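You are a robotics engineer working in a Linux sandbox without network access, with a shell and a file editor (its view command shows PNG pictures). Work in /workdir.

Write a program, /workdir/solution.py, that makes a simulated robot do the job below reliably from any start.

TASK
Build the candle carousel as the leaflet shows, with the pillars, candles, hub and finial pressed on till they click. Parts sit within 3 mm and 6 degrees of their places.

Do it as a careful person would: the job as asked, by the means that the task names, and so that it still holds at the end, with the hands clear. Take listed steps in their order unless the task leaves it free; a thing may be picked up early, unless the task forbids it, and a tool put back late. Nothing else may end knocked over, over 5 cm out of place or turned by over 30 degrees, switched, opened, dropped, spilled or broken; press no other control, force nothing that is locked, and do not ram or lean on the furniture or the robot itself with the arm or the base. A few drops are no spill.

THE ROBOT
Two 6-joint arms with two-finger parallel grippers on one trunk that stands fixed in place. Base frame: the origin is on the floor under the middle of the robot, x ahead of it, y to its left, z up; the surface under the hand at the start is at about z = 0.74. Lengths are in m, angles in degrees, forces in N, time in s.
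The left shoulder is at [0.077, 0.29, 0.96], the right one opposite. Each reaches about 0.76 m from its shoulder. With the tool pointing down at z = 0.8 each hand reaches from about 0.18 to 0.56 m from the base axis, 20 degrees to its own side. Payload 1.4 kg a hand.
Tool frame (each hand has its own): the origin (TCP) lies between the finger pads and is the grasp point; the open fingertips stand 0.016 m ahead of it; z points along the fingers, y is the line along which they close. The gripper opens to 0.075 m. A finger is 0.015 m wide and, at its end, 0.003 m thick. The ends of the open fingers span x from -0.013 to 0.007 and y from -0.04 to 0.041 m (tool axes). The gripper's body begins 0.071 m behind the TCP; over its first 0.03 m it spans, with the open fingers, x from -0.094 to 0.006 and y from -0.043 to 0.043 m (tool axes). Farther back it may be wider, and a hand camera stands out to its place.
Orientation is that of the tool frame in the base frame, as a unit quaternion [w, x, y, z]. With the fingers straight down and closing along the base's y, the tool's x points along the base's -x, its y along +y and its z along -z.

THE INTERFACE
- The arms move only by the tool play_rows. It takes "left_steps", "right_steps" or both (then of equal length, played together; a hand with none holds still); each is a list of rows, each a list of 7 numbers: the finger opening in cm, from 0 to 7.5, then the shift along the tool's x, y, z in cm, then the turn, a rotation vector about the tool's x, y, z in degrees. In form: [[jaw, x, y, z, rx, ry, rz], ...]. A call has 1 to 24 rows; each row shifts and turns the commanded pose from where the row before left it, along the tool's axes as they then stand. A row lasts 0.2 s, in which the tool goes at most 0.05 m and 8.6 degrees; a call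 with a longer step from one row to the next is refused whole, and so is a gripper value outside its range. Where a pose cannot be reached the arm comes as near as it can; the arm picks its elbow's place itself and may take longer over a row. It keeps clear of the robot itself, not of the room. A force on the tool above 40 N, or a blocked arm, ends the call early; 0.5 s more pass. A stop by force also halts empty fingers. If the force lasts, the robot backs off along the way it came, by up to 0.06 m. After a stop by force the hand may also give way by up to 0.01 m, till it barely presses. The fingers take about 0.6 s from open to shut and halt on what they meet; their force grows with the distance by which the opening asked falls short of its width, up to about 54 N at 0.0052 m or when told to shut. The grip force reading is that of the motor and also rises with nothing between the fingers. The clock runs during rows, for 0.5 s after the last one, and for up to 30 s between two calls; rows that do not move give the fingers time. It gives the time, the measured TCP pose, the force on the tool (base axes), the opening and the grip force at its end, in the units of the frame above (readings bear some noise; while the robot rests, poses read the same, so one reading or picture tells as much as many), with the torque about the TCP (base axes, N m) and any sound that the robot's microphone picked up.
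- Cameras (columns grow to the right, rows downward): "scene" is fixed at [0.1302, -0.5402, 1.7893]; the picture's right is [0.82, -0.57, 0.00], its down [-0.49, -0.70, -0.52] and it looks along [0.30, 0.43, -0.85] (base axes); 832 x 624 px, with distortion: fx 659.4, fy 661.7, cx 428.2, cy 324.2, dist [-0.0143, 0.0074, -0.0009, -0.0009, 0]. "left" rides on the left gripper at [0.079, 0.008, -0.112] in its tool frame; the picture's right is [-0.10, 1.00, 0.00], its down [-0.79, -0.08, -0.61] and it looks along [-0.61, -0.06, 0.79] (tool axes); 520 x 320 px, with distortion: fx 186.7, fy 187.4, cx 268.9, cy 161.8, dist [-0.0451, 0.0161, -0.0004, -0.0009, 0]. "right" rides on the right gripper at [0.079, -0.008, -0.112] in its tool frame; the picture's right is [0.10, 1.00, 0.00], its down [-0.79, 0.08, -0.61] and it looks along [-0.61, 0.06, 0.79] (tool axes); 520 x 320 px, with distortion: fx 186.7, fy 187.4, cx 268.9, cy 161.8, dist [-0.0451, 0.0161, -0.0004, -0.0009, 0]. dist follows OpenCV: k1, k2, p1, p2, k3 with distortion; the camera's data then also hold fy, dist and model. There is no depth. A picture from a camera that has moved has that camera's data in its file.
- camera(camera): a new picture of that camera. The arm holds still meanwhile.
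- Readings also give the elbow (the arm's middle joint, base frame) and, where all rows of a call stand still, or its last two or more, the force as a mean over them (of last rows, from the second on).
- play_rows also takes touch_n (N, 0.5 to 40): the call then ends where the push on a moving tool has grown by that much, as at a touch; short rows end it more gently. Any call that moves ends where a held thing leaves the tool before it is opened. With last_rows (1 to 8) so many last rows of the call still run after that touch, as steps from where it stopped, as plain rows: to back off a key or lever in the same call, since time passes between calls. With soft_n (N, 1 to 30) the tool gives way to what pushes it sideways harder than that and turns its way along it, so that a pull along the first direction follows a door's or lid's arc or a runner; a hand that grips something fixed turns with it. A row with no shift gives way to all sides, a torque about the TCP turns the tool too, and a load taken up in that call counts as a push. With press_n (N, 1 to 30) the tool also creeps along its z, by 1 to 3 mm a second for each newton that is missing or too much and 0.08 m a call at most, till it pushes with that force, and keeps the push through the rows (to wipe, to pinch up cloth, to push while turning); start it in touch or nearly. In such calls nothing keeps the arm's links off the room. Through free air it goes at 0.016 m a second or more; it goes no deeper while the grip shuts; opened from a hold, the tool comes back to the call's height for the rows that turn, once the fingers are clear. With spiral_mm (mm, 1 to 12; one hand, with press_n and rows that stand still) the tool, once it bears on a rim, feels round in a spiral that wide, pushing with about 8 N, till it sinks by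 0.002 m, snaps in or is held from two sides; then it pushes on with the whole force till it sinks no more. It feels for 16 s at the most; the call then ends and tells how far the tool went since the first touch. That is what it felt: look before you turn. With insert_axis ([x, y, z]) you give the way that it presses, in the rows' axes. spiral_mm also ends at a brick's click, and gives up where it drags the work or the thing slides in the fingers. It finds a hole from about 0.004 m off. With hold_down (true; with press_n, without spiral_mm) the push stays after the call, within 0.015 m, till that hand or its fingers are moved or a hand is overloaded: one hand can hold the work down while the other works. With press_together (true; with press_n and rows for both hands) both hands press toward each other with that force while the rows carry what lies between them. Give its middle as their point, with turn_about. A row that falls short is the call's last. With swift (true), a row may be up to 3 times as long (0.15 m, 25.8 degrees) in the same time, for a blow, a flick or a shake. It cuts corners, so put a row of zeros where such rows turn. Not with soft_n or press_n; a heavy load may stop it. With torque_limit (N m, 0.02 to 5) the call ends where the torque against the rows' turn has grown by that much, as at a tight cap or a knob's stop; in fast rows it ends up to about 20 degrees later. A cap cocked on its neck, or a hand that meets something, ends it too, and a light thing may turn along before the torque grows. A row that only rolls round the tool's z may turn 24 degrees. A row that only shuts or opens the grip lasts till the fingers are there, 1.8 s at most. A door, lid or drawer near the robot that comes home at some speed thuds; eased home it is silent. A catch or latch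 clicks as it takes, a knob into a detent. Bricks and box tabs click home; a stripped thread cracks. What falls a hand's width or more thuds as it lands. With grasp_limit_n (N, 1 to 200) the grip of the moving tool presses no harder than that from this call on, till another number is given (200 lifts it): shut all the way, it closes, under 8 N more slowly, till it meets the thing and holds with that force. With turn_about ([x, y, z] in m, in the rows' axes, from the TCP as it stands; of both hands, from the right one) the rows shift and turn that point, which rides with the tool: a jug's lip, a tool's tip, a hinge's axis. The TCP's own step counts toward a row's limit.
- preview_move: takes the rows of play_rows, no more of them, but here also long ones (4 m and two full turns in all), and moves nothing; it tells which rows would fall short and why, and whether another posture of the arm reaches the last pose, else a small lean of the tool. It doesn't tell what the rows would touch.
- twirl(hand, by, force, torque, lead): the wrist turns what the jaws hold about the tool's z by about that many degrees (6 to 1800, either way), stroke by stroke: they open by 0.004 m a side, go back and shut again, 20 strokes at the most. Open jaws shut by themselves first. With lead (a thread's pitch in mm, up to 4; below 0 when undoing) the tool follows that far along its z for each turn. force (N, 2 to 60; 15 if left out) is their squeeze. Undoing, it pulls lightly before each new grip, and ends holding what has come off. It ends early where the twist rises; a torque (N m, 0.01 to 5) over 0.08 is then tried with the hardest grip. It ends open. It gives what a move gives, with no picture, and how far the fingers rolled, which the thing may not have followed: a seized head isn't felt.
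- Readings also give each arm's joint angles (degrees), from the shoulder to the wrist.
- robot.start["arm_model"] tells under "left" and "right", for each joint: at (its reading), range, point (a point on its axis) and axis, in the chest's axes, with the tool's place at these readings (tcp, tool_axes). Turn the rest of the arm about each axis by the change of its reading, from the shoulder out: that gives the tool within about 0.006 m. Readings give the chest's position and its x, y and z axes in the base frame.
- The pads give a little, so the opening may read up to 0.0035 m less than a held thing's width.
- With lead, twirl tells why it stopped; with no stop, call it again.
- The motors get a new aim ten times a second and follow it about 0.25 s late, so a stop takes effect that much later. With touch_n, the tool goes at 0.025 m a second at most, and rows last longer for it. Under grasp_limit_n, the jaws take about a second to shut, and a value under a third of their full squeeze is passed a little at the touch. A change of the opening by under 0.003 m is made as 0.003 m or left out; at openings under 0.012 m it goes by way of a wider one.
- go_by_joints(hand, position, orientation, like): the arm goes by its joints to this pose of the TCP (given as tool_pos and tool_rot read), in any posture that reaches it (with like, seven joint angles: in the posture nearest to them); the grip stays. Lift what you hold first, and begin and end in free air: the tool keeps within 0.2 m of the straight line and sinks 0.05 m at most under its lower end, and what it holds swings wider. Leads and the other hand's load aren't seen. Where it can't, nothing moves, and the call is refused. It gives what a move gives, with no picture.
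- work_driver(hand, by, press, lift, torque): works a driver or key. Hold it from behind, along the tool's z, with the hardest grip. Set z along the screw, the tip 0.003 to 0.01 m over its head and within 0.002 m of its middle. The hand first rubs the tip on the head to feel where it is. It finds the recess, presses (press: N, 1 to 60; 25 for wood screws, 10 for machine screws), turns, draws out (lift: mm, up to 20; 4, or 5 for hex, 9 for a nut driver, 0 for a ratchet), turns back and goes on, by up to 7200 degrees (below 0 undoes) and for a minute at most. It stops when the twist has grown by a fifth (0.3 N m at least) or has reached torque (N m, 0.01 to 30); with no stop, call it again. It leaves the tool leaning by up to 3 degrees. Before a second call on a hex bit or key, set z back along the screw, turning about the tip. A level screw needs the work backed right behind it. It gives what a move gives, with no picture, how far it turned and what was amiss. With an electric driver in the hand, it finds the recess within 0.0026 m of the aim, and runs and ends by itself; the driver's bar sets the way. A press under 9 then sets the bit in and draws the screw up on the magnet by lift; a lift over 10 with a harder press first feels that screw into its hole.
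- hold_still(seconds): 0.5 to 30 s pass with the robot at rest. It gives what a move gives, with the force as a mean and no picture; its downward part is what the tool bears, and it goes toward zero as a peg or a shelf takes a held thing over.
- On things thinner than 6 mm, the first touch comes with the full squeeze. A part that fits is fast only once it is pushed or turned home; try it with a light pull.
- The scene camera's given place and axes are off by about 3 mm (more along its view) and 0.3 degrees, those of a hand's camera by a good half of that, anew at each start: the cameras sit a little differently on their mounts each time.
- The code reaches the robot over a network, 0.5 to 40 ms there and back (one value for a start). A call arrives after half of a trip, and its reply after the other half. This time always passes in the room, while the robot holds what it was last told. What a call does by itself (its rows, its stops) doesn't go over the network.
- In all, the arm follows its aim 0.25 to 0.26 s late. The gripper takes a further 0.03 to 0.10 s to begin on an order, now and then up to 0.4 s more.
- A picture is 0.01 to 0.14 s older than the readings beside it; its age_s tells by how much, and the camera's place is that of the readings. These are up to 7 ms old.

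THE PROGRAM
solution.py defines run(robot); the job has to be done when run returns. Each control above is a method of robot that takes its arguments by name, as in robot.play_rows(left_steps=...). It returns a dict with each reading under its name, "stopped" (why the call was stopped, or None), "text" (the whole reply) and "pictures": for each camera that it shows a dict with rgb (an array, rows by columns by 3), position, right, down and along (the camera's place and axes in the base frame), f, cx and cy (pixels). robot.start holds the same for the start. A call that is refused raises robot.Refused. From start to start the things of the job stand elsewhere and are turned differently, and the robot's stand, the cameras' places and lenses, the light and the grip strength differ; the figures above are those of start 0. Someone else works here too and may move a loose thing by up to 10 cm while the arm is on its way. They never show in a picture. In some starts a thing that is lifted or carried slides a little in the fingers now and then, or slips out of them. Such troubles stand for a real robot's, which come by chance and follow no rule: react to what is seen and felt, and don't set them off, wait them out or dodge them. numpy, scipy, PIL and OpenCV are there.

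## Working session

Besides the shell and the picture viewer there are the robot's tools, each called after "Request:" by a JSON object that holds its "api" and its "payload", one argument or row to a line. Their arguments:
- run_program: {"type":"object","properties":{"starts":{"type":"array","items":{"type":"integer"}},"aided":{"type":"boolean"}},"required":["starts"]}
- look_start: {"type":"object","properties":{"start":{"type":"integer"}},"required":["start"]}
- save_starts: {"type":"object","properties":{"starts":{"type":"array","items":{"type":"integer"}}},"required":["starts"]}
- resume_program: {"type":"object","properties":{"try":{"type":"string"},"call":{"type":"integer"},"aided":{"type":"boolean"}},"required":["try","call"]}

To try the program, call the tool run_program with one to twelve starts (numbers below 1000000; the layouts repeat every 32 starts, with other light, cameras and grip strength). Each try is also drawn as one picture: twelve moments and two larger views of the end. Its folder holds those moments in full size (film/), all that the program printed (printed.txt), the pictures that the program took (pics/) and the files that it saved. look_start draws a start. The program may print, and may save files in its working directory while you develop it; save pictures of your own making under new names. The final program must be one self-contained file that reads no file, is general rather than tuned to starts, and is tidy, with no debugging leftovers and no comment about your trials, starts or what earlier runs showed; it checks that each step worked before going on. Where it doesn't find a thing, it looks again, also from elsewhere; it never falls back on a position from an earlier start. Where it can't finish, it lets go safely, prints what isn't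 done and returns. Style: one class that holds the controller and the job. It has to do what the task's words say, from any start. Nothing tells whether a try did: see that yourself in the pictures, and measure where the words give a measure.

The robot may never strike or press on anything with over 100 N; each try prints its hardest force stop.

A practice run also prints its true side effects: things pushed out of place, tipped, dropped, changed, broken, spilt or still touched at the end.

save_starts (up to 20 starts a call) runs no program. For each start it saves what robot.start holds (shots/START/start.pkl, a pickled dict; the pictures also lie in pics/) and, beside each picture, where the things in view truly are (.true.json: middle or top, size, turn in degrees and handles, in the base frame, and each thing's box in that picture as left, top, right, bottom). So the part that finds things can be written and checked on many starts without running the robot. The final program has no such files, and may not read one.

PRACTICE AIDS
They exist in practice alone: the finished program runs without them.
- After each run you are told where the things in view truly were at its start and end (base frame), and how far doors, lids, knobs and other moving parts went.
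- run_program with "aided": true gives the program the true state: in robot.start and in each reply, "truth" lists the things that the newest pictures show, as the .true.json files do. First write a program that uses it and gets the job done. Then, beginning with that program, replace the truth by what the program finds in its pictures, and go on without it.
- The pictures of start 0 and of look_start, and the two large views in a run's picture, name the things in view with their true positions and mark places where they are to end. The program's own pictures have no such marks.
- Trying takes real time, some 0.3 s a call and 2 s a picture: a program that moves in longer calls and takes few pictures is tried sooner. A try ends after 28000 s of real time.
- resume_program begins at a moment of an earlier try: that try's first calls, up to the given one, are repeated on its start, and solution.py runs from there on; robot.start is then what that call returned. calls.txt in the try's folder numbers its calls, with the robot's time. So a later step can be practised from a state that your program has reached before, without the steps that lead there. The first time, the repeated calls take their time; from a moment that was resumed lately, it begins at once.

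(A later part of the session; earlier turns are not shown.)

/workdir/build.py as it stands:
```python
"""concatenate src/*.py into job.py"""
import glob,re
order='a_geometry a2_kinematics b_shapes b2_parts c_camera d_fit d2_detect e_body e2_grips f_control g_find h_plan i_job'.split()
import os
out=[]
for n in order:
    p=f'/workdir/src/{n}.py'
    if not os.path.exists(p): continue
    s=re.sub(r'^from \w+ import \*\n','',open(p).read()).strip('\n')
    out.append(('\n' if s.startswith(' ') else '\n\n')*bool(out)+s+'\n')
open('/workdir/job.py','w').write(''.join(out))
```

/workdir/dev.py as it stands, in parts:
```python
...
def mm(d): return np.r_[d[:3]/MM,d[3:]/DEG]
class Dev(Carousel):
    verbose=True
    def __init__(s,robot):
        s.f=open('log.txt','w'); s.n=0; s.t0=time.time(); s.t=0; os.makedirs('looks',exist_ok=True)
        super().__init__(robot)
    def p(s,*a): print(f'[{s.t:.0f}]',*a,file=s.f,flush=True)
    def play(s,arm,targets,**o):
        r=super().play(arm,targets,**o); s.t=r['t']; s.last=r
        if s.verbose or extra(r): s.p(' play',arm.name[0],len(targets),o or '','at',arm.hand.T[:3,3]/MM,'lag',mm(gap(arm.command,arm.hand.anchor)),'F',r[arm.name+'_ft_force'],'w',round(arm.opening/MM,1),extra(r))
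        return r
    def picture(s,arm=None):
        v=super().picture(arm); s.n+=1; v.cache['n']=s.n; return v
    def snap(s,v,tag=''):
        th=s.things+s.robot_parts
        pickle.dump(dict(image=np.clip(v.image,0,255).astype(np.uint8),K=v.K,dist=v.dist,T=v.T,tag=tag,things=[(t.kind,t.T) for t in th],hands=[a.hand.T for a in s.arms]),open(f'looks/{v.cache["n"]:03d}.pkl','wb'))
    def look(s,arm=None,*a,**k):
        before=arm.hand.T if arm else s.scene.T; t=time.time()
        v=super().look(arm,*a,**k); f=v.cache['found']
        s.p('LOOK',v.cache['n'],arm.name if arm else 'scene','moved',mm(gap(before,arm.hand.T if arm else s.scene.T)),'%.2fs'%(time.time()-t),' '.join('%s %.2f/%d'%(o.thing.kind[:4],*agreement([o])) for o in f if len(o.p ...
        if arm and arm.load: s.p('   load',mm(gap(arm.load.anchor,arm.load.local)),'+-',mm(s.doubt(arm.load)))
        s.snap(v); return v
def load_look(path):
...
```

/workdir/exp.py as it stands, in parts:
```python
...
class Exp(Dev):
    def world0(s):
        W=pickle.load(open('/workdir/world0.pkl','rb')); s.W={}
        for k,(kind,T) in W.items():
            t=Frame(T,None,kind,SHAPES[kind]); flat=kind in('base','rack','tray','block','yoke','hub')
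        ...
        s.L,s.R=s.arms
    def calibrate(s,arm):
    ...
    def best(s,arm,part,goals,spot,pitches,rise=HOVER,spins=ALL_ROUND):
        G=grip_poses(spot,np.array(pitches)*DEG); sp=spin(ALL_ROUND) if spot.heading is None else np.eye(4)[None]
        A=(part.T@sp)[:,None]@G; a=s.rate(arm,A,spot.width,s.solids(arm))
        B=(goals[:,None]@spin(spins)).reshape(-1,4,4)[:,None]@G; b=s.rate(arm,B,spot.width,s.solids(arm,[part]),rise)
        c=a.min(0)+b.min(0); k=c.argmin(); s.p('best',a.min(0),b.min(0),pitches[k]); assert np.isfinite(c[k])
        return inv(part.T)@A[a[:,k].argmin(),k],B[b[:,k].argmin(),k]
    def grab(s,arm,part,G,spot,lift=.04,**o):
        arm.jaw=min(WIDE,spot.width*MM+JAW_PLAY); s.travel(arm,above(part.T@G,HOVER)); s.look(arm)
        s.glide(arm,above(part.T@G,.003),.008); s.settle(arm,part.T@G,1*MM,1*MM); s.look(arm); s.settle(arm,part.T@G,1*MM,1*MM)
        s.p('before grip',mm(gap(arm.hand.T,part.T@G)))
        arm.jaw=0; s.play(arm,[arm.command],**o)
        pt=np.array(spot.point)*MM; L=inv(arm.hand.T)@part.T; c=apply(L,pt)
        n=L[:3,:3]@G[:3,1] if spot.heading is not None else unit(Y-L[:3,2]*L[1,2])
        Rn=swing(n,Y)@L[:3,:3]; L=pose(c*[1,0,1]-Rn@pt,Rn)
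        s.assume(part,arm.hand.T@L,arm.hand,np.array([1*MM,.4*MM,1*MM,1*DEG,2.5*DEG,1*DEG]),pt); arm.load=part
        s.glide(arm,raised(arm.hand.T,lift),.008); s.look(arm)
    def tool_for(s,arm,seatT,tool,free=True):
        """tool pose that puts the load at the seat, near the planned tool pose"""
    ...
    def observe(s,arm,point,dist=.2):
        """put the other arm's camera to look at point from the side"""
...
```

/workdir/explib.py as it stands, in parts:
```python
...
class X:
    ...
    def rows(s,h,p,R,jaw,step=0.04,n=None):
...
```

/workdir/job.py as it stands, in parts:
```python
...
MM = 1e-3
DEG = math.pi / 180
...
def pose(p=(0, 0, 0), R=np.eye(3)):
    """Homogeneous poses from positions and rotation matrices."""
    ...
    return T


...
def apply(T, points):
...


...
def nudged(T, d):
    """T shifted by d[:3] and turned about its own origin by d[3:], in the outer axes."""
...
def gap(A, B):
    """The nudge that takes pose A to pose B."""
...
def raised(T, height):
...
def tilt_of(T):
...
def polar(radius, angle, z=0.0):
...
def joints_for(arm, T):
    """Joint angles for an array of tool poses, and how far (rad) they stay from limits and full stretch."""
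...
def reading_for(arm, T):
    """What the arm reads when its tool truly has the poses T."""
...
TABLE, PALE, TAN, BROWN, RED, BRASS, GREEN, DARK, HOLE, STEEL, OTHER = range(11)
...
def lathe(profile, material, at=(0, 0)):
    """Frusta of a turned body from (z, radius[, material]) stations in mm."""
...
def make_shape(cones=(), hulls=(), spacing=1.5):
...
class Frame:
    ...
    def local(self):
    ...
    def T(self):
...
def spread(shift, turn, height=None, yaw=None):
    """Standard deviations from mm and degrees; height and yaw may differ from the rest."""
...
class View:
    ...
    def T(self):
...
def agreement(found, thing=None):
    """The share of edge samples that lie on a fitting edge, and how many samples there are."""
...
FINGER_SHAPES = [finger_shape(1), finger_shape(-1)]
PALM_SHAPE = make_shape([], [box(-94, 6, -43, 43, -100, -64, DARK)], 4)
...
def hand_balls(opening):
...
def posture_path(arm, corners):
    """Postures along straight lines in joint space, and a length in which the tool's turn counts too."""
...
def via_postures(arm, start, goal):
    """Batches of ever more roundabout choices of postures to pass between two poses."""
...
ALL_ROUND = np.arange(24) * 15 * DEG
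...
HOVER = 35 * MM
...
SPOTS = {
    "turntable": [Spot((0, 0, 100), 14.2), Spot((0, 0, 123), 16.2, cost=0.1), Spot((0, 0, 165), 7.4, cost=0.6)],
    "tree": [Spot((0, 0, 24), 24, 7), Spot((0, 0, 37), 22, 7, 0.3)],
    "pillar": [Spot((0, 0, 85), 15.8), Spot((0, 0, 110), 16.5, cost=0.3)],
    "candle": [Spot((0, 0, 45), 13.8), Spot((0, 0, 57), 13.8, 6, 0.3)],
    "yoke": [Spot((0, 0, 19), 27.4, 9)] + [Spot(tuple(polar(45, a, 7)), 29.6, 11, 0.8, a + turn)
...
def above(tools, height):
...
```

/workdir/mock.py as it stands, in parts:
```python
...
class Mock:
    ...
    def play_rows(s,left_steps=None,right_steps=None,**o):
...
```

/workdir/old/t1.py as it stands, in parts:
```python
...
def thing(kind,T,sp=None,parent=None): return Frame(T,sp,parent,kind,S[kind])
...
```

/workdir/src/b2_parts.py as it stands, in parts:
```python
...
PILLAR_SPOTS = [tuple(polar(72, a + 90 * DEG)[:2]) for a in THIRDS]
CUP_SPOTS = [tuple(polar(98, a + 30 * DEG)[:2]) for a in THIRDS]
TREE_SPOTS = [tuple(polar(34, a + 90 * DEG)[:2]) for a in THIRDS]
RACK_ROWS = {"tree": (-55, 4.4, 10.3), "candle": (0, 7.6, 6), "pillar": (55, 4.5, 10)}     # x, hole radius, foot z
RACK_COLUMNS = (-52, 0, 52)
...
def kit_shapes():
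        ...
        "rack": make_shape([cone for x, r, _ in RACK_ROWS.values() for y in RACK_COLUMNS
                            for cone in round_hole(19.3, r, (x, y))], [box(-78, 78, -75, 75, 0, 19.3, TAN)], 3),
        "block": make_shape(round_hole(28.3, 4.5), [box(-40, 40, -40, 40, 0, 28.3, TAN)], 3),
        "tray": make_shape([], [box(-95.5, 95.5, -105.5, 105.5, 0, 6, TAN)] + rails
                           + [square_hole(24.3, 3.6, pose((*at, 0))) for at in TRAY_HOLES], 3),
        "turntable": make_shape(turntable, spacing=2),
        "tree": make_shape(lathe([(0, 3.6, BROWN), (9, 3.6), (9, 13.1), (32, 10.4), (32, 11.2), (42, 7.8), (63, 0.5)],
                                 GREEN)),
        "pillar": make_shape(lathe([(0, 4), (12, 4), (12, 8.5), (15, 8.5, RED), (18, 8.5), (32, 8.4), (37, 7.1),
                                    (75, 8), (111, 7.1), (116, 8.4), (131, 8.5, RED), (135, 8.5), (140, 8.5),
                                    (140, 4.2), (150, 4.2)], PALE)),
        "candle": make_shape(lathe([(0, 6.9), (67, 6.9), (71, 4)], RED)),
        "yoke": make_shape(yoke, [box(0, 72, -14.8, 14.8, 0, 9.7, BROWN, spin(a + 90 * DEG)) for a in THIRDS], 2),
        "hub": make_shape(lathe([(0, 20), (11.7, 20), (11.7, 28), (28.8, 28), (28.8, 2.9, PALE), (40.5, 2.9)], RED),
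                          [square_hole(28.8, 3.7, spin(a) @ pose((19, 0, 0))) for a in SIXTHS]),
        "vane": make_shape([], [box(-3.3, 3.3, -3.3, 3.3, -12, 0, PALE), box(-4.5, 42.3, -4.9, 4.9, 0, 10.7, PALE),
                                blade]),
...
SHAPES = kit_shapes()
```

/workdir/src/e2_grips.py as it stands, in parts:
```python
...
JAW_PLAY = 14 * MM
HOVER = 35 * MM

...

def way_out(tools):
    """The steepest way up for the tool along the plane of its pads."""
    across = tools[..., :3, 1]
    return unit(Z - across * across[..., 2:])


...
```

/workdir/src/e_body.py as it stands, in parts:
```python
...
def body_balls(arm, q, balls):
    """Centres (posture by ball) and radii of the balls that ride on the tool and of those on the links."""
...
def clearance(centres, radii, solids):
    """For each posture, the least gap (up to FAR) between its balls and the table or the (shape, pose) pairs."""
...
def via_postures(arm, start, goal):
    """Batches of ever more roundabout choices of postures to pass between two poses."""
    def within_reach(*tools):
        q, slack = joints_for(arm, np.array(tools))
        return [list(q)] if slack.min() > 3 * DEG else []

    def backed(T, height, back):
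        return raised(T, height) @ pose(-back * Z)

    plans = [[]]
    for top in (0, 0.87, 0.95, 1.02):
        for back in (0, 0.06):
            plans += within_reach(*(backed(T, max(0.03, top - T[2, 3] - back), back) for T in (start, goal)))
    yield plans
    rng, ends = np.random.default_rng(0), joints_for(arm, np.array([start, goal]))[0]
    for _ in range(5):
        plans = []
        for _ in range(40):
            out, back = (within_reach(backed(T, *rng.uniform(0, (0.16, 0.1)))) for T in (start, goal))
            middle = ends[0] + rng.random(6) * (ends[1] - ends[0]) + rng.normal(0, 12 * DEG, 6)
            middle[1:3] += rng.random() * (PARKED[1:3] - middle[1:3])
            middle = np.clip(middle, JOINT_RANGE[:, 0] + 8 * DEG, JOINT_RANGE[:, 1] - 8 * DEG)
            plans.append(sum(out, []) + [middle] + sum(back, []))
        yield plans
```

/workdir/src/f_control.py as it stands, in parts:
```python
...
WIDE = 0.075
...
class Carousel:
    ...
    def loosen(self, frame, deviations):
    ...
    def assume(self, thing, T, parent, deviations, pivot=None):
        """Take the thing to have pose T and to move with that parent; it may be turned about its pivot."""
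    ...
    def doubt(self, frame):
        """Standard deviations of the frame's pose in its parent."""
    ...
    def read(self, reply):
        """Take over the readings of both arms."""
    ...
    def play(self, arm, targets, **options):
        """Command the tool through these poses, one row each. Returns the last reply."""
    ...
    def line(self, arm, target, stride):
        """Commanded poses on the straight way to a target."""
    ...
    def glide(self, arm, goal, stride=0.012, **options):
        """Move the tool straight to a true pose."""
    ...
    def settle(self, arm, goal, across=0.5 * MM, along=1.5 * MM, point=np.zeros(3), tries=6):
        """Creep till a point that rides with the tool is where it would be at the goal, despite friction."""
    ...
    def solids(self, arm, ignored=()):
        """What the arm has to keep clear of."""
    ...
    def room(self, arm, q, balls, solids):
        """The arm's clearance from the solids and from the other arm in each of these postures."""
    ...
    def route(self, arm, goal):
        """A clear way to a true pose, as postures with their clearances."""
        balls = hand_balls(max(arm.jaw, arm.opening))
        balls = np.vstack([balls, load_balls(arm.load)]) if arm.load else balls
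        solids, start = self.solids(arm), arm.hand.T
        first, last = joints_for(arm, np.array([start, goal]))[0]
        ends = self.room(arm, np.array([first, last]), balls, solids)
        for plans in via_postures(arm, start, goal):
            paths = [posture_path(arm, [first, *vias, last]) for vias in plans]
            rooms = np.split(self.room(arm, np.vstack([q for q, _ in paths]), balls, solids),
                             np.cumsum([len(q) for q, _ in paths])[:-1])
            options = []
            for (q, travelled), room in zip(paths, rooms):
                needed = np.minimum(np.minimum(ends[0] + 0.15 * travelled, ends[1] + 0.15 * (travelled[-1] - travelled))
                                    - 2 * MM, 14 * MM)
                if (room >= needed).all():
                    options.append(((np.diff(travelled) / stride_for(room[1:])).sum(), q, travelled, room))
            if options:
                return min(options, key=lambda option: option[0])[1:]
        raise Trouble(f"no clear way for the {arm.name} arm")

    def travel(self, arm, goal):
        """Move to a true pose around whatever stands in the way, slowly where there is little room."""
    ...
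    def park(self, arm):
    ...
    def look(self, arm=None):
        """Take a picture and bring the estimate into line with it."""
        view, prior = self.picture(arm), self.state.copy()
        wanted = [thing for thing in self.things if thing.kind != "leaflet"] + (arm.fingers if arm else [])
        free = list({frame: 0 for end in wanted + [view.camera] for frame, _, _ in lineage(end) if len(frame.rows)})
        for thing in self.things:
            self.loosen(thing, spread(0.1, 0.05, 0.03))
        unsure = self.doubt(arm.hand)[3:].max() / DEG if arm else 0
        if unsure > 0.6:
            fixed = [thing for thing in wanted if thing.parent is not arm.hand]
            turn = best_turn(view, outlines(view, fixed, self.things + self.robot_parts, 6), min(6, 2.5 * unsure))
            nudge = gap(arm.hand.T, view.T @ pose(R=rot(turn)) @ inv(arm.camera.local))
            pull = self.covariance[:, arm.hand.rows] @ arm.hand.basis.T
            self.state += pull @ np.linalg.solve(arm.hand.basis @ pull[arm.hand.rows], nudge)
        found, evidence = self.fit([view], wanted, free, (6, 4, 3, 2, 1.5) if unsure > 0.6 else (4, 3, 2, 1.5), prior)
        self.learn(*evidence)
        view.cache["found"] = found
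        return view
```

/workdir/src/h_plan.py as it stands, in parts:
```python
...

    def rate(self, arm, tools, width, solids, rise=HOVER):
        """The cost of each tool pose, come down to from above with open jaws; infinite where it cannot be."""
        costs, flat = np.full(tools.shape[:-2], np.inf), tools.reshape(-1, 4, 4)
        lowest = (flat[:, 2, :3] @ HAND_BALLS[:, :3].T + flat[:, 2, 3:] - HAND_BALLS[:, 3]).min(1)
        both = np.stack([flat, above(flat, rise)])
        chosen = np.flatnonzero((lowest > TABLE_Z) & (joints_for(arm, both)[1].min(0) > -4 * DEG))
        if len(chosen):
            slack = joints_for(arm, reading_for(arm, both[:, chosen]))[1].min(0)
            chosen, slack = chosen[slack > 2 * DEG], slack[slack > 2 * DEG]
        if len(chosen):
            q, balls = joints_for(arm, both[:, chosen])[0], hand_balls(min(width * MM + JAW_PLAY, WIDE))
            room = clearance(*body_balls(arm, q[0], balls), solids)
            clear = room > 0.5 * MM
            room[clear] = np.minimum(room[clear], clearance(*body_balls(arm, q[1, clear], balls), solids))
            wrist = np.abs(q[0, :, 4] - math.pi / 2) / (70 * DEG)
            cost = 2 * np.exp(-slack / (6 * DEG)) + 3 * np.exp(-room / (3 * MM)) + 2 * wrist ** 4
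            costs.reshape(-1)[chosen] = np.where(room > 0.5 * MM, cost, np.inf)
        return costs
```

View /workdir/v/m.png

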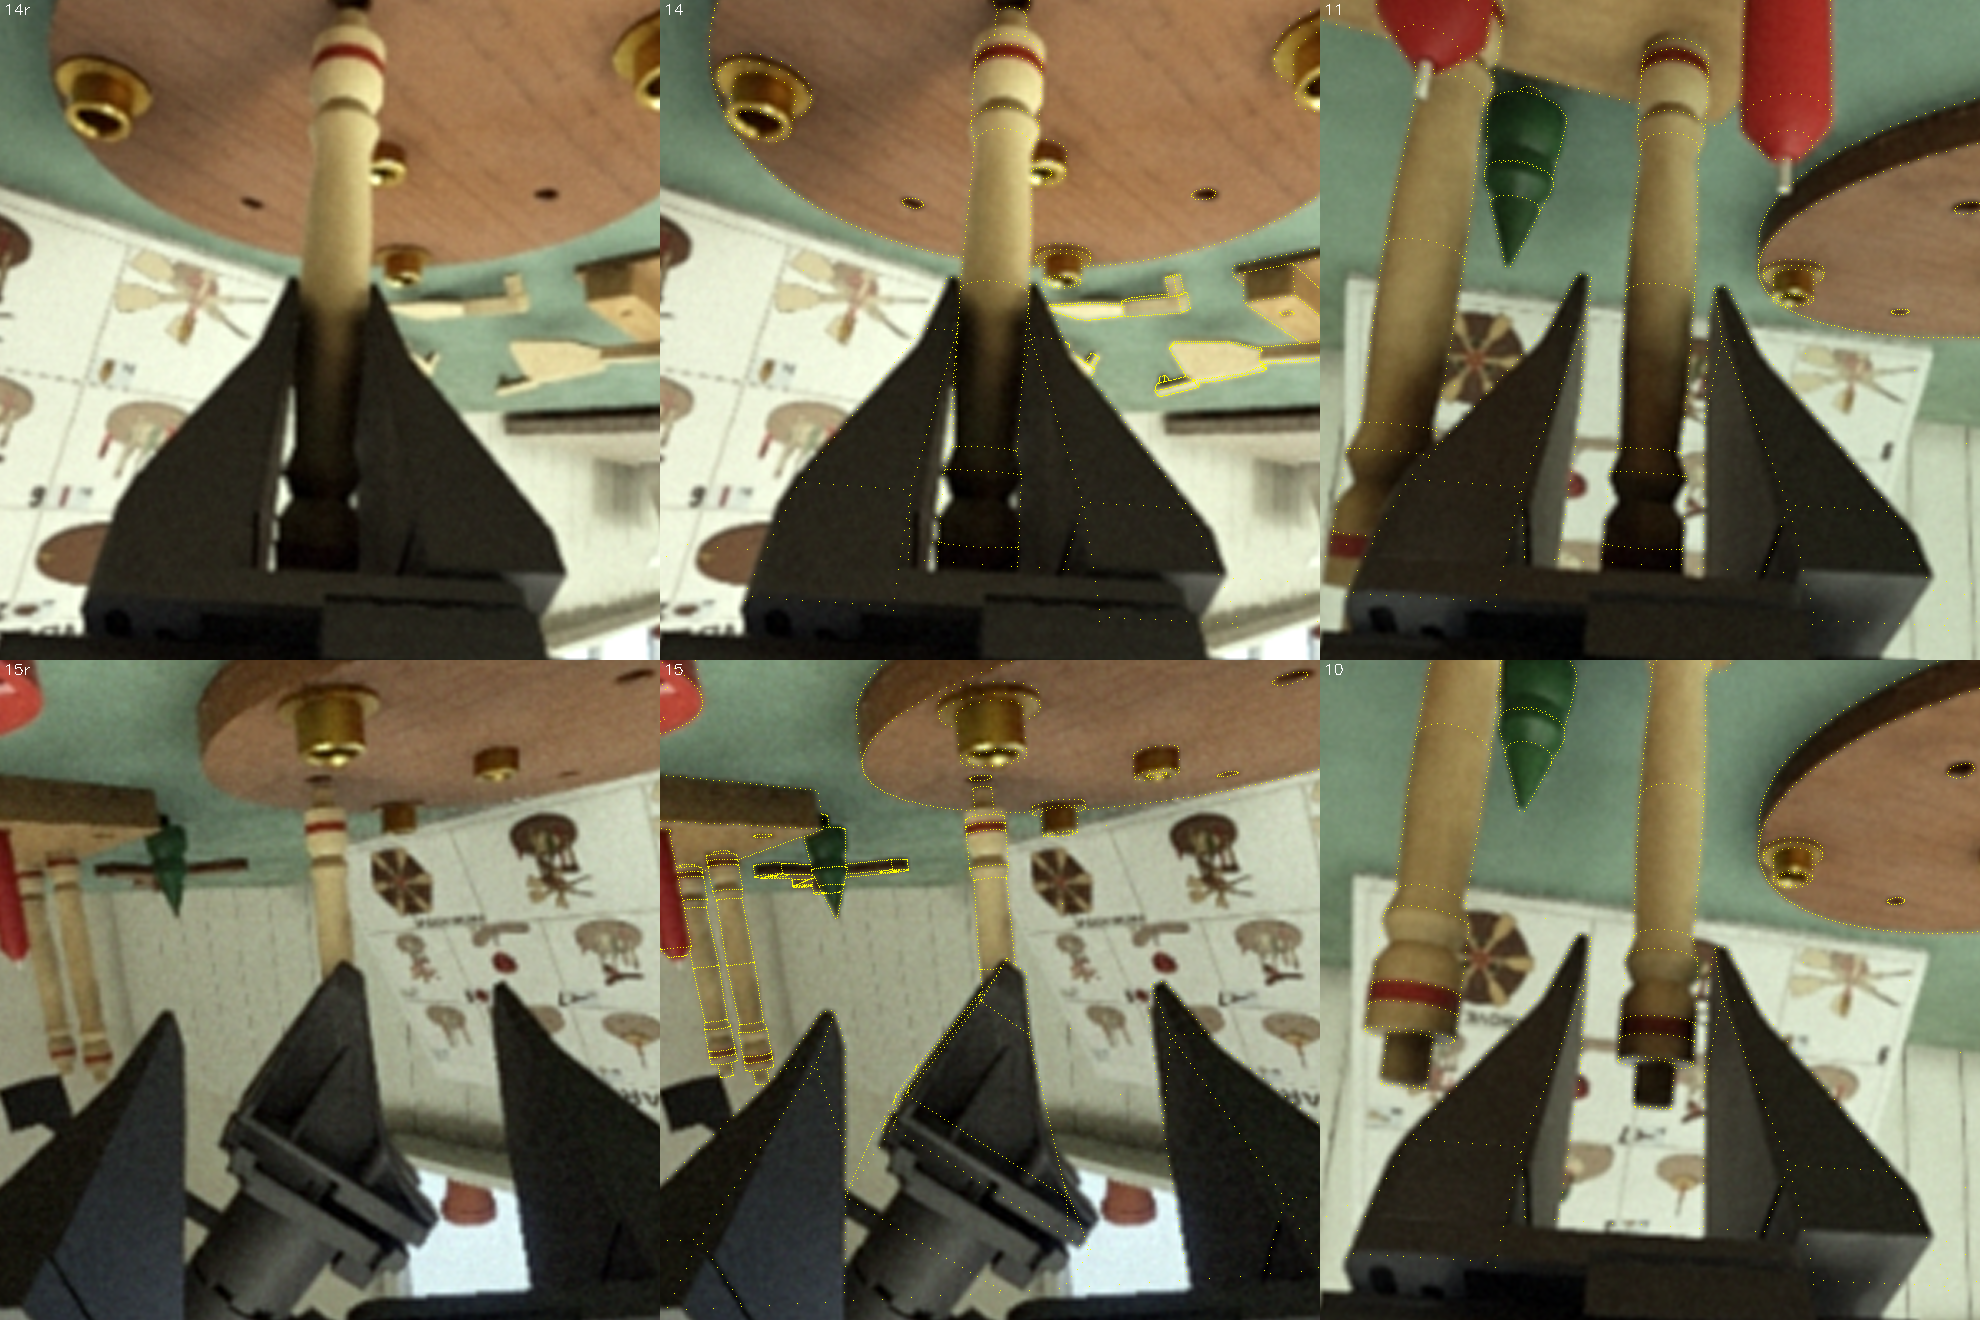

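```bash
cd /workdir; python3 - <<'E'
p='/workdir/src/f_control.py'; s=open(p).read()
s=s.replace('''+ (arm.fingers if arm else [])''','''+ (arm.fingers if arm and not arm.load else [])''')
open(p,'w').write(s)
p='/workdir/src/b2_parts.py'; s=open(p).read()
a=s.index('        "pillar": make_shape'); b=s.index('        "candle"',a)
s=s[:a]+'''        "pillar": make_shape(lathe([(0, 4), (10, 4), (10, 8.5), (14.5, 8.5, RED), (18.5, 8.5), (26, 8.5), (30, 6.3),
                                    (34, 8.2), (38, 6.7), (75, 8), (112, 6.7), (116, 8.2), (120, 6.3), (124, 8.5),
                                    (131.5, 8.5, RED), (135.5, 8.5), (140, 8.5), (140, 4), (150, 4)], PALE)),
'''+s[b:]
open(p,'w').write(s)
p='/workdir/dev.py'; s=open(p).read()
s=s.replace("class Dev(Carousel):",'''class Counted:
    def __init__(s,r): s.r=r; s.calls=0; s.start=r.start; s.Refused=r.Refused; s.spent=0
    def __getattr__(s,n):
        f=getattr(s.r,n)
        def g(*a,**k):
            s.calls+=1; t=time.time()
            try: return f(*a,**k)
            finally: s.spent+=time.time()-t
        return g
class _P(pickle.Pickler):
    def persistent_id(s,o):
        if isinstance(o,Shape):
            for k,v in _shapes().items():
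                if v is o: return k
class _U(pickle.Unpickler):
    def persistent_load(s,k): return _shapes()[k]
def _shapes(): return {**SHAPES,'f0':FINGER_SHAPES[0],'f1':FINGER_SHAPES[1],'palm':PALM_SHAPE}
class Dev(Carousel):
    def checkpoint(s,name):
        d={k:v for k,v in s.__dict__.items() if k not in('robot','f','last')}; d['calls']=s.robot.calls
        _P(open(f'{name}.ck','wb')).dump(d); s.p('CHECKPOINT',name,'call',s.robot.calls,'real %.0f robot %.0f'%(time.time()-s.t0,s.robot.spent))
    @classmethod
    def restore(c,robot,path):
        s=c.__new__(c); s.__dict__.update(_U(open(path,'rb')).load()); s.robot=Counted(robot); s.robot.calls=s.calls; s.f=open('log.txt','w'); s.t0=time.time(); os.makedirs('looks',exist_ok=True)
        seen=set()
        def walk(o):
            if id(o) in seen: return
            seen.add(id(o))
            if isinstance(o,Frame) and len(o.rows): o.error=s.state[o.rows[0]:o.rows[-1]+1]
            if isinstance(o,(list,tuple,set)): [walk(x) for x in o]
            elif isinstance(o,dict): [walk(x) for x in list(o.values())+list(o)]
            elif hasattr(o,'__dataclass_fields__') and not isinstance(o,Shape): [walk(x) for x in vars(o).values()]
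        walk([v for k,v in s.__dict__.items() if k not in('robot','f')])
        return s''')
s=s.replace("super().__init__(robot)","super().__init__(Counted(robot))")
s=s.replace("' '.join('%s %.2f/%d'%(o.thing.kind[:4],*agreement([o])) for o in f if len(o.points)>8))","' '.join('%s %.2f/%d'%(o.thing.kind[:4],*agreement([o])) for o in f if len(o.points)>15 and (agreement([o])[0]<.55 or arm and o.thing is arm.load)))")
s=s.replace("        if arm and arm.load: s.p('   load',mm(gap(arm.load.anchor,arm.load.local)),'+-',mm(s.doubt(arm.load)))\n","")
open(p,'w').write(s)
E
cat >> exp.py <<'E'
    def put(s,arm,host,at,tool,depth,click=False,free=True,tip=np.zeros(3),spy=True,first=True,yawsearch=0):
        """at: pose of the part in host when it just touches"""
        part=arm.load
        seat=lambda: host.T@at
        goal=lambda h: s.tool_for(arm,raised(seat(),h),tool,free)
        off=lambda: apply(part.T,tip)-apply(seat(),tip)
        pt=lambda: apply(part.local,tip)
        if first:
            s.travel(arm,goal(.025)); s.look(arm)
        s.glide(arm,goal(.003),.006); s.settle(arm,goal(.004),1.2*MM,3*MM,pt()); s.look(arm); s.p('off',off()/MM,'load',mm(gap(part.anchor,part.local)),'+-',mm(s.doubt(part)))
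        if spy:
            o=s.observe(arm,apply(part.T,tip)+.02*Z); s.look(o); s.p('off by other',off()/MM,'load',mm(gap(part.anchor,part.local)))
        s.settle(arm,goal(.004),.7*MM,3*MM,pt()); v=s.verbose; s.verbose=False; ok=False
        for k in range(24):
            extra=polar(.0005*math.sqrt(max(0,k-3)),k*2.4); miss=extra-off()
            d=gap(arm.hand.T,goal(0)); turn=.5*d[3:]+Z*yawsearch*(k>3)*DEG*math.sin(k*1.3)
            down=reading_for(arm,goal(-.007))[2,3]-arm.command[2,3]
            shift=np.r_[.8*miss[:2],down]-np.cross(turn,arm.hand.T[:3,:3]@pt())*[1,1,0]
            s.play(arm,s.line(arm,nudged(arm.command,np.r_[shift,turn]),.003))
            s.p('  feel',k,off()/MM,'yaw %.1f'%(d[5]/DEG),s.last[arm.name+'_ft_force'])
            if off()[2]<-.0025: ok=True; break
            if k%8==7: s.loosen(part,spread(.5,.5)); s.look(arm)
        if not ok: s.p('FAILED'); s.verbose=v; return False
        if depth is None: s.verbose=v; return True
        base=arm.command
        for extra in ([.008] if not click else [.01,.02,.03,.045,.06,.075]):
            down=reading_for(arm,goal(-depth-extra))[2,3]-arm.command[2,3]
            r=s.play(arm,s.line(arm,raised(arm.command,down),.004)); s.p('  push',extra,off()/MM,r[arm.name+'_ft_force'],'tilt %.1f'%(tilt_of(part.T)/DEG))
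            if 'click' in r['text']: break
        up=arm.hand.anchor[2,3]-.003-arm.command[2,3]; s.play(arm,s.line(arm,raised(arm.command,max(up,0)),.008)); s.verbose=v
        s.loosen(part,spread(1,1)); s.loosen(s.W['base'],spread(1,0,0,.5)); s.look(arm)
        if spy: s.look(o)
        s.p('seated?',off()/MM)
        arm.jaw=min(WIDE,arm.opening+.014); s.play(arm,[arm.command]); s.assume(part,part.T,host,spread(1,1.5,1,3),tip); arm.load=None
        s.glide(arm,above(arm.hand.T,HOVER)); s.look(arm)
        if spy: s.look(o); s.park(o)
        s.p('FINAL',part.kind,part.local[:3,3]/MM,'tilt %.1f'%(tilt_of(part.local)/DEG),'off',off()/MM); return True
    def do(s,arm,name,si,pitches,host,at,depth,click=False,lift=.04,spins=ALL_ROUND,**k):
        part=s.W[name]; spot=SPOTS[part.kind][si]; s.p('=====',name)
        G,tool=s.best(arm,part,(host.T@raised(at,-(depth or 0)))[None],spot,pitches,HOVER+(depth or 0),spins)
        s.grab(arm,part,G,spot,lift); s.p('width',arm.opening/MM); s.tool=tool
        return s.put(arm,host,at,tool,depth,click,**k)
def P(xy,z): return pose(np.r_[xy,z]*MM)
E
cat > solution.py <<'E'
import sys; sys.path.insert(0,'/workdir')
from exp import *
def run(robot):
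    s=Exp(robot); s.world0(); R,L=s.R,s.L; W=s.W; base=W['base']; s.verbose=False
    s.park(L); s.look(); s.calibrate(R); s.park(R); s.calibrate(L); s.park(L); s.checkpoint('cal')
    assert s.do(R,'turntable',1,[30,40,50],base,P((0,0),24.5),.022,lift=.06); s.checkpoint('turntable')
    for k in range(3):
        assert s.do(R,f'pillar{k}',0,[30,40,50],base,P(PILLAR_SPOTS[k],16),.01,True,spy=k==0); s.checkpoint(f'pillar{k}')
    assert s.do(R,'candle0',0,[10,20,30,40,50],base,P(CUP_SPOTS[2],31),.012,True); s.checkpoint('candle0')
E
python3 build.py; python3 mock.py 2>&1 | tail -3; tail -3 /tmp/mock/log.txt
```

```text
  File "/workdir/job.py", line 1020, in route
    raise Trouble(f"no clear way for the {arm.name} arm")
job.Trouble: no clear way for the right arm
[68] CHECKPOINT turntable call 45 real 11 robot 0
[68] ===== pillar0
[68] best [0.3 0.3 0.4] [inf inf 0.6] 50
```

```bash
cd /workdir; cat > t5.py <<'E'
from exp import *; import mock
os.chdir('/tmp/mock'); m=mock.Mock(); s=Exp.restore(m,'turntable.ck'); R=s.R; W=s.W; base=W['base']
m.cmd['right']=R.command; m.cmd['left']=s.L.command; m.play_rows(left_steps=[[7.5]+[0]*6])
part=W['pillar0']; spot=SPOTS['pillar'][0]; at=P(PILLAR_SPOTS[0],16)
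G,tool=s.best(R,part,(base.T@raised(at,-.01))[None],spot,[30,40,50],HOVER+.01)
print(joints_for(R,tool)[0]/DEG,joints_for(R,part.T@G)[0]/DEG,R.joints/DEG)
R.jaw=.03
goal=above(part.T@G,HOVER); arm=R
balls=hand_balls(max(arm.jaw,arm.opening)); solids=s.solids(arm); first,last=joints_for(arm,np.array([arm.hand.T,goal]))[0]
print(s.room(arm,np.array([first,last]),balls,solids)/MM)
for plans in via_postures(arm,arm.hand.T,goal):
    print([round(s.room(arm,posture_path(arm,[first,*v,last])[0],balls,solids).min()/MM) for v in plans])
E
python3 t5.py
```

```text
[ 34.1  63.2  53.5  15.7  72.3 -15.5] [ 35.2  18.  133.  -18.7 106.9  14.7] [42.1 50.2 58.6 30.8 89.7 -0.3]
[11.3  6.5]
[-6, -2, 5, -2, 5, 6, 5, 4]
[4, 6, 3, 6, 2, -6, 0, 3, 4, 2, 6, 5, 5, 5, 4, 5, 2, 6, 4, 6, 4, 3, 5, 5, 2, -3, 0, -3, 5, 4, 4, -4, 4, 5, -3, 6, 6, 5, 3, 5]
[5, -3, -3, 4, 5, 4, 5, 6, 4, 4, -5, 4, 5, 4, 3, -4, 4, 3, -2, -20, 0, 4, 0, 3, 2, 5, 4, 6, 3, 2, -3, 5, 5, 3, -4, -2, 4, -79, 4, 5]
[5, 1, 5, -3, 5, 5, 4, -4, 0, -2, -3, 5, 4, -2, -4, 5, 5, 2, 4, -2, 4, 5, 5, 5, 5, -2, 5, 3, 3, 5, 3, 5, 4, 4, 5, -4, 4, -4, 3, -3]
[5, -1, 6, 4, 5, 4, 5, 4, -6, 5, 5, -40, 4, -4, -7, 3, 5, 5, -1, -4, 5, -1, 0, 4, -2, 5, 4, -4, 3, 6, 4, 6, 3, -4, 2, 5, 4, -1, 5, 3]
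[4, 5, -20, 4, 5, 5, 6, 3, 5, -3, 3, 0, 6, 5, 3, 6, -3, 4, 6, 3, 3, 4, 3, -59, -4, 5, 4, -3, 4, 3, 4, 5, 6, 3, 3, -21, 3, 3, -3, -2]
```

```bash
cd /workdir; python3 - <<'E'
p='/workdir/src/f_control.py'; s=open(p).read()
a=s.index("                needed = np.minimum(np.minimum(ends[0]"); b=s.index("                if (room >= needed)")
s=s[:a]+'''                away = np.maximum(np.array([travelled, travelled[-1] - travelled]) - 0.06, 0)
                needed = np.minimum((np.minimum(ends - 2 * MM, 0.8 * ends)[:, None] + 0.15 * away).min(0), 14 * MM)
'''+s[b:]
open(p,'w').write(s)
p='/workdir/src/e2_grips.py'; s=open(p).read()
a=s.index('def way_out')
s=s[:a]+'''def backed(tools, distance=HOVER):
    return tools @ pose(-distance * Z)
'''
s=s.replace('HOVER = 35 * MM','HOVER = 40 * MM')
open(p,'w').write(s)
p='/workdir/src/e_body.py'; s=open(p).read()
s=s.replace('def backed(T, height, back):','def lifted(T, height, back):').replace('(backed(T,','(lifted(T,')
open(p,'w').write(s)
p='/workdir/src/h_plan.py'; s=open(p).read()
s=s.replace('both = np.stack([flat, above(flat, rise)])','both = np.stack([flat, backed(flat), raised(flat, rise)])')
s=s.replace('''            clear = room > 0.5 * MM
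            room[clear] = np.minimum(room[clear], clearance(*body_balls(arm, q[1, clear], balls), solids))
''','''            for postures in q[1:]:
                clear = room > 0.5 * MM
                room[clear] = np.minimum(room[clear], clearance(*body_balls(arm, postures[clear], balls), solids))
''')
open(p,'w').write(s)
p='/workdir/exp.py'; s=open(p).read()
s=s.replace("above(part.T@G,HOVER)","backed(part.T@G)").replace("above(part.T@G,.003)","backed(part.T@G,.003)").replace("above(arm.hand.T,HOVER)","backed(arm.hand.T)")
open(p,'w').write(s)
E
python3 build.py; python3 mock.py 2>&1 | tail -3; grep best /tmp/mock/log.txt
```

```text
    c=a.min(0)+b.min(0); k=c.argmin(); s.p('best',a.min(0),b.min(0),pitches[k]); assert np.isfinite(c[k])
                                                                                        ~~~~~~~~~~~^^^^^^
AssertionError
[37] best [inf inf inf] [inf 0.2 0. ] 30
```

```bash
cd /workdir; python3 - <<'E'
p='/workdir/src/h_plan.py'; s=open(p).read()
s=s.replace('def rate(self, arm, tools, width, solids, rise=HOVER):','def rate(self, arm, tools, width, solids, rise=HOVER, own=()):')
s=s.replace('room = clearance(*body_balls(arm, q[0], balls), solids)','room = clearance(*body_balls(arm, q[0], balls), solids + list(own))')
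open(p,'w').write(s)
p='/workdir/exp.py'; s=open(p).read()
s=s.replace("a=s.rate(arm,A,spot.width,s.solids(arm))","a=s.rate(arm,A,spot.width,s.solids(arm,[part]),own=[(part.shape,part.T)])")
open(p,'w').write(s)
E
python3 build.py; python3 mock.py 2>&1 | tail -3; grep best /tmp/mock/log.txt
```

```text
mock ok 98 179.40000000000003 37.821043729782104
[37] best [inf 0.7 1.1] [inf 0.2 0. ] 40
[69] best [0.3 0.3 0.3] [inf inf 0.6] 50
[101] best [0.3 0.3 0.3] [inf 0.4 0.1] 50
[126] best [0.3 0.3 0.3] [0. 0. 0.] 40
[149] best [0.3 0.3 0.3 0.3 0.3] [inf 0.3 0.  0.  0. ] 40
```

Request:
{"api": "run_program", "payload": {
  "starts": [0],
  "aided": true
}}

```text
start 0: the program crashed; ended at 259 s after 214 calls; force stops 0; side effects: carousel candle0 is still touched; carousel pillar2 does not stay where it was left; picture: runs/016_start0/film.png
truly, at the start (base frame, m): carousel base middle [0.504, 0.101, 0.756], turned -93.0 degrees; turntable middle [0.311, -0.35, 0.83], turned -70.0 degrees; fir tree middle [0.485, -0.121, 0.771], turned -172.0 degrees; fir tree middle [0.272, 0.006, 0.771], turned 43.0 degrees; fir tree middle [0.299, -0.045, 0.771], turned -175.0 degrees; three-armed yoke middle [0.622, -0.37, 0.752], turned -167.0 degrees; vane middle [0.405, 0.566, 0.747], turned 64.0 degrees; vane middle [0.381, 0.321, 0.752], turned 61.0 degrees; vane middle [0.593, 0.293, 0.747], turned 10.0 degrees; vane middle [0.642, 0.541, 0.747], turned -177.0 degrees; vane middle [0.54, 0.39, 0.767], turned 0.0 degrees; vane middle [0.705, 0.375, 0.747], turned -95.0 degrees; pillar middle [0.428, -0.088, 0.825], turned -92.0 degrees; candle middle [0.373, -0.086, 0.783], turned -92.0 degrees; pillar middle [0.426, -0.14, 0.825], turned -92.0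 degrees; candle middle [0.371, -0.138, 0.783], turned -92.0 degrees
truly, at the end (base frame, m): carousel base middle [0.492, 0.09, 0.756], turned -94.0 degrees; turntable middle [0.492, 0.089, 0.844], turned 56.0 degrees; fir tree middle [0.485, -0.121, 0.771], turned -172.0 degrees; fir tree middle [0.272, 0.006, 0.771], turned 43.0 degrees; fir tree middle [0.299, -0.045, 0.771], turned -175.0 degrees; three-armed yoke middle [0.622, -0.37, 0.752], turned -167.0 degrees; vane middle [0.405, 0.566, 0.747], turned 64.0 degrees; vane middle [0.381, 0.321, 0.752], turned 61.0 degrees; vane middle [0.593, 0.293, 0.747], turned 10.0 degrees; vane middle [0.642, 0.541, 0.747], turned -177.0 degrees; vane middle [0.54, 0.39, 0.767], turned 0.0 degrees; vane middle [0.705, 0.375, 0.747], turned -95.0 degrees; pillar middle [0.565, 0.084, 0.824], turned -47.0 degrees; candle middle [0.402, 0.103, 0.809], turned -62.0 degrees; pillar middle [0.46, 0.156, 0.824], turned -61.0 degrees; candle middle [0.37, -0.139, 0.783], turned -92.0 degrees
Traceback (most recent call last):
  File "solution.py", line 9, in run
    assert s.do(R,'candle0',0,[10,20,30,40,50],base,P(CUP_SPOTS[2],31),.012,True); s.checkpoint('candle0')
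           ~~~~^^^^^^^^^^^^^^^^^^^^^^^^^^^^^^^^^^^^^^^^^^^^^^^^^^^^^^^^^^^^^^^^^^
AssertionError
```

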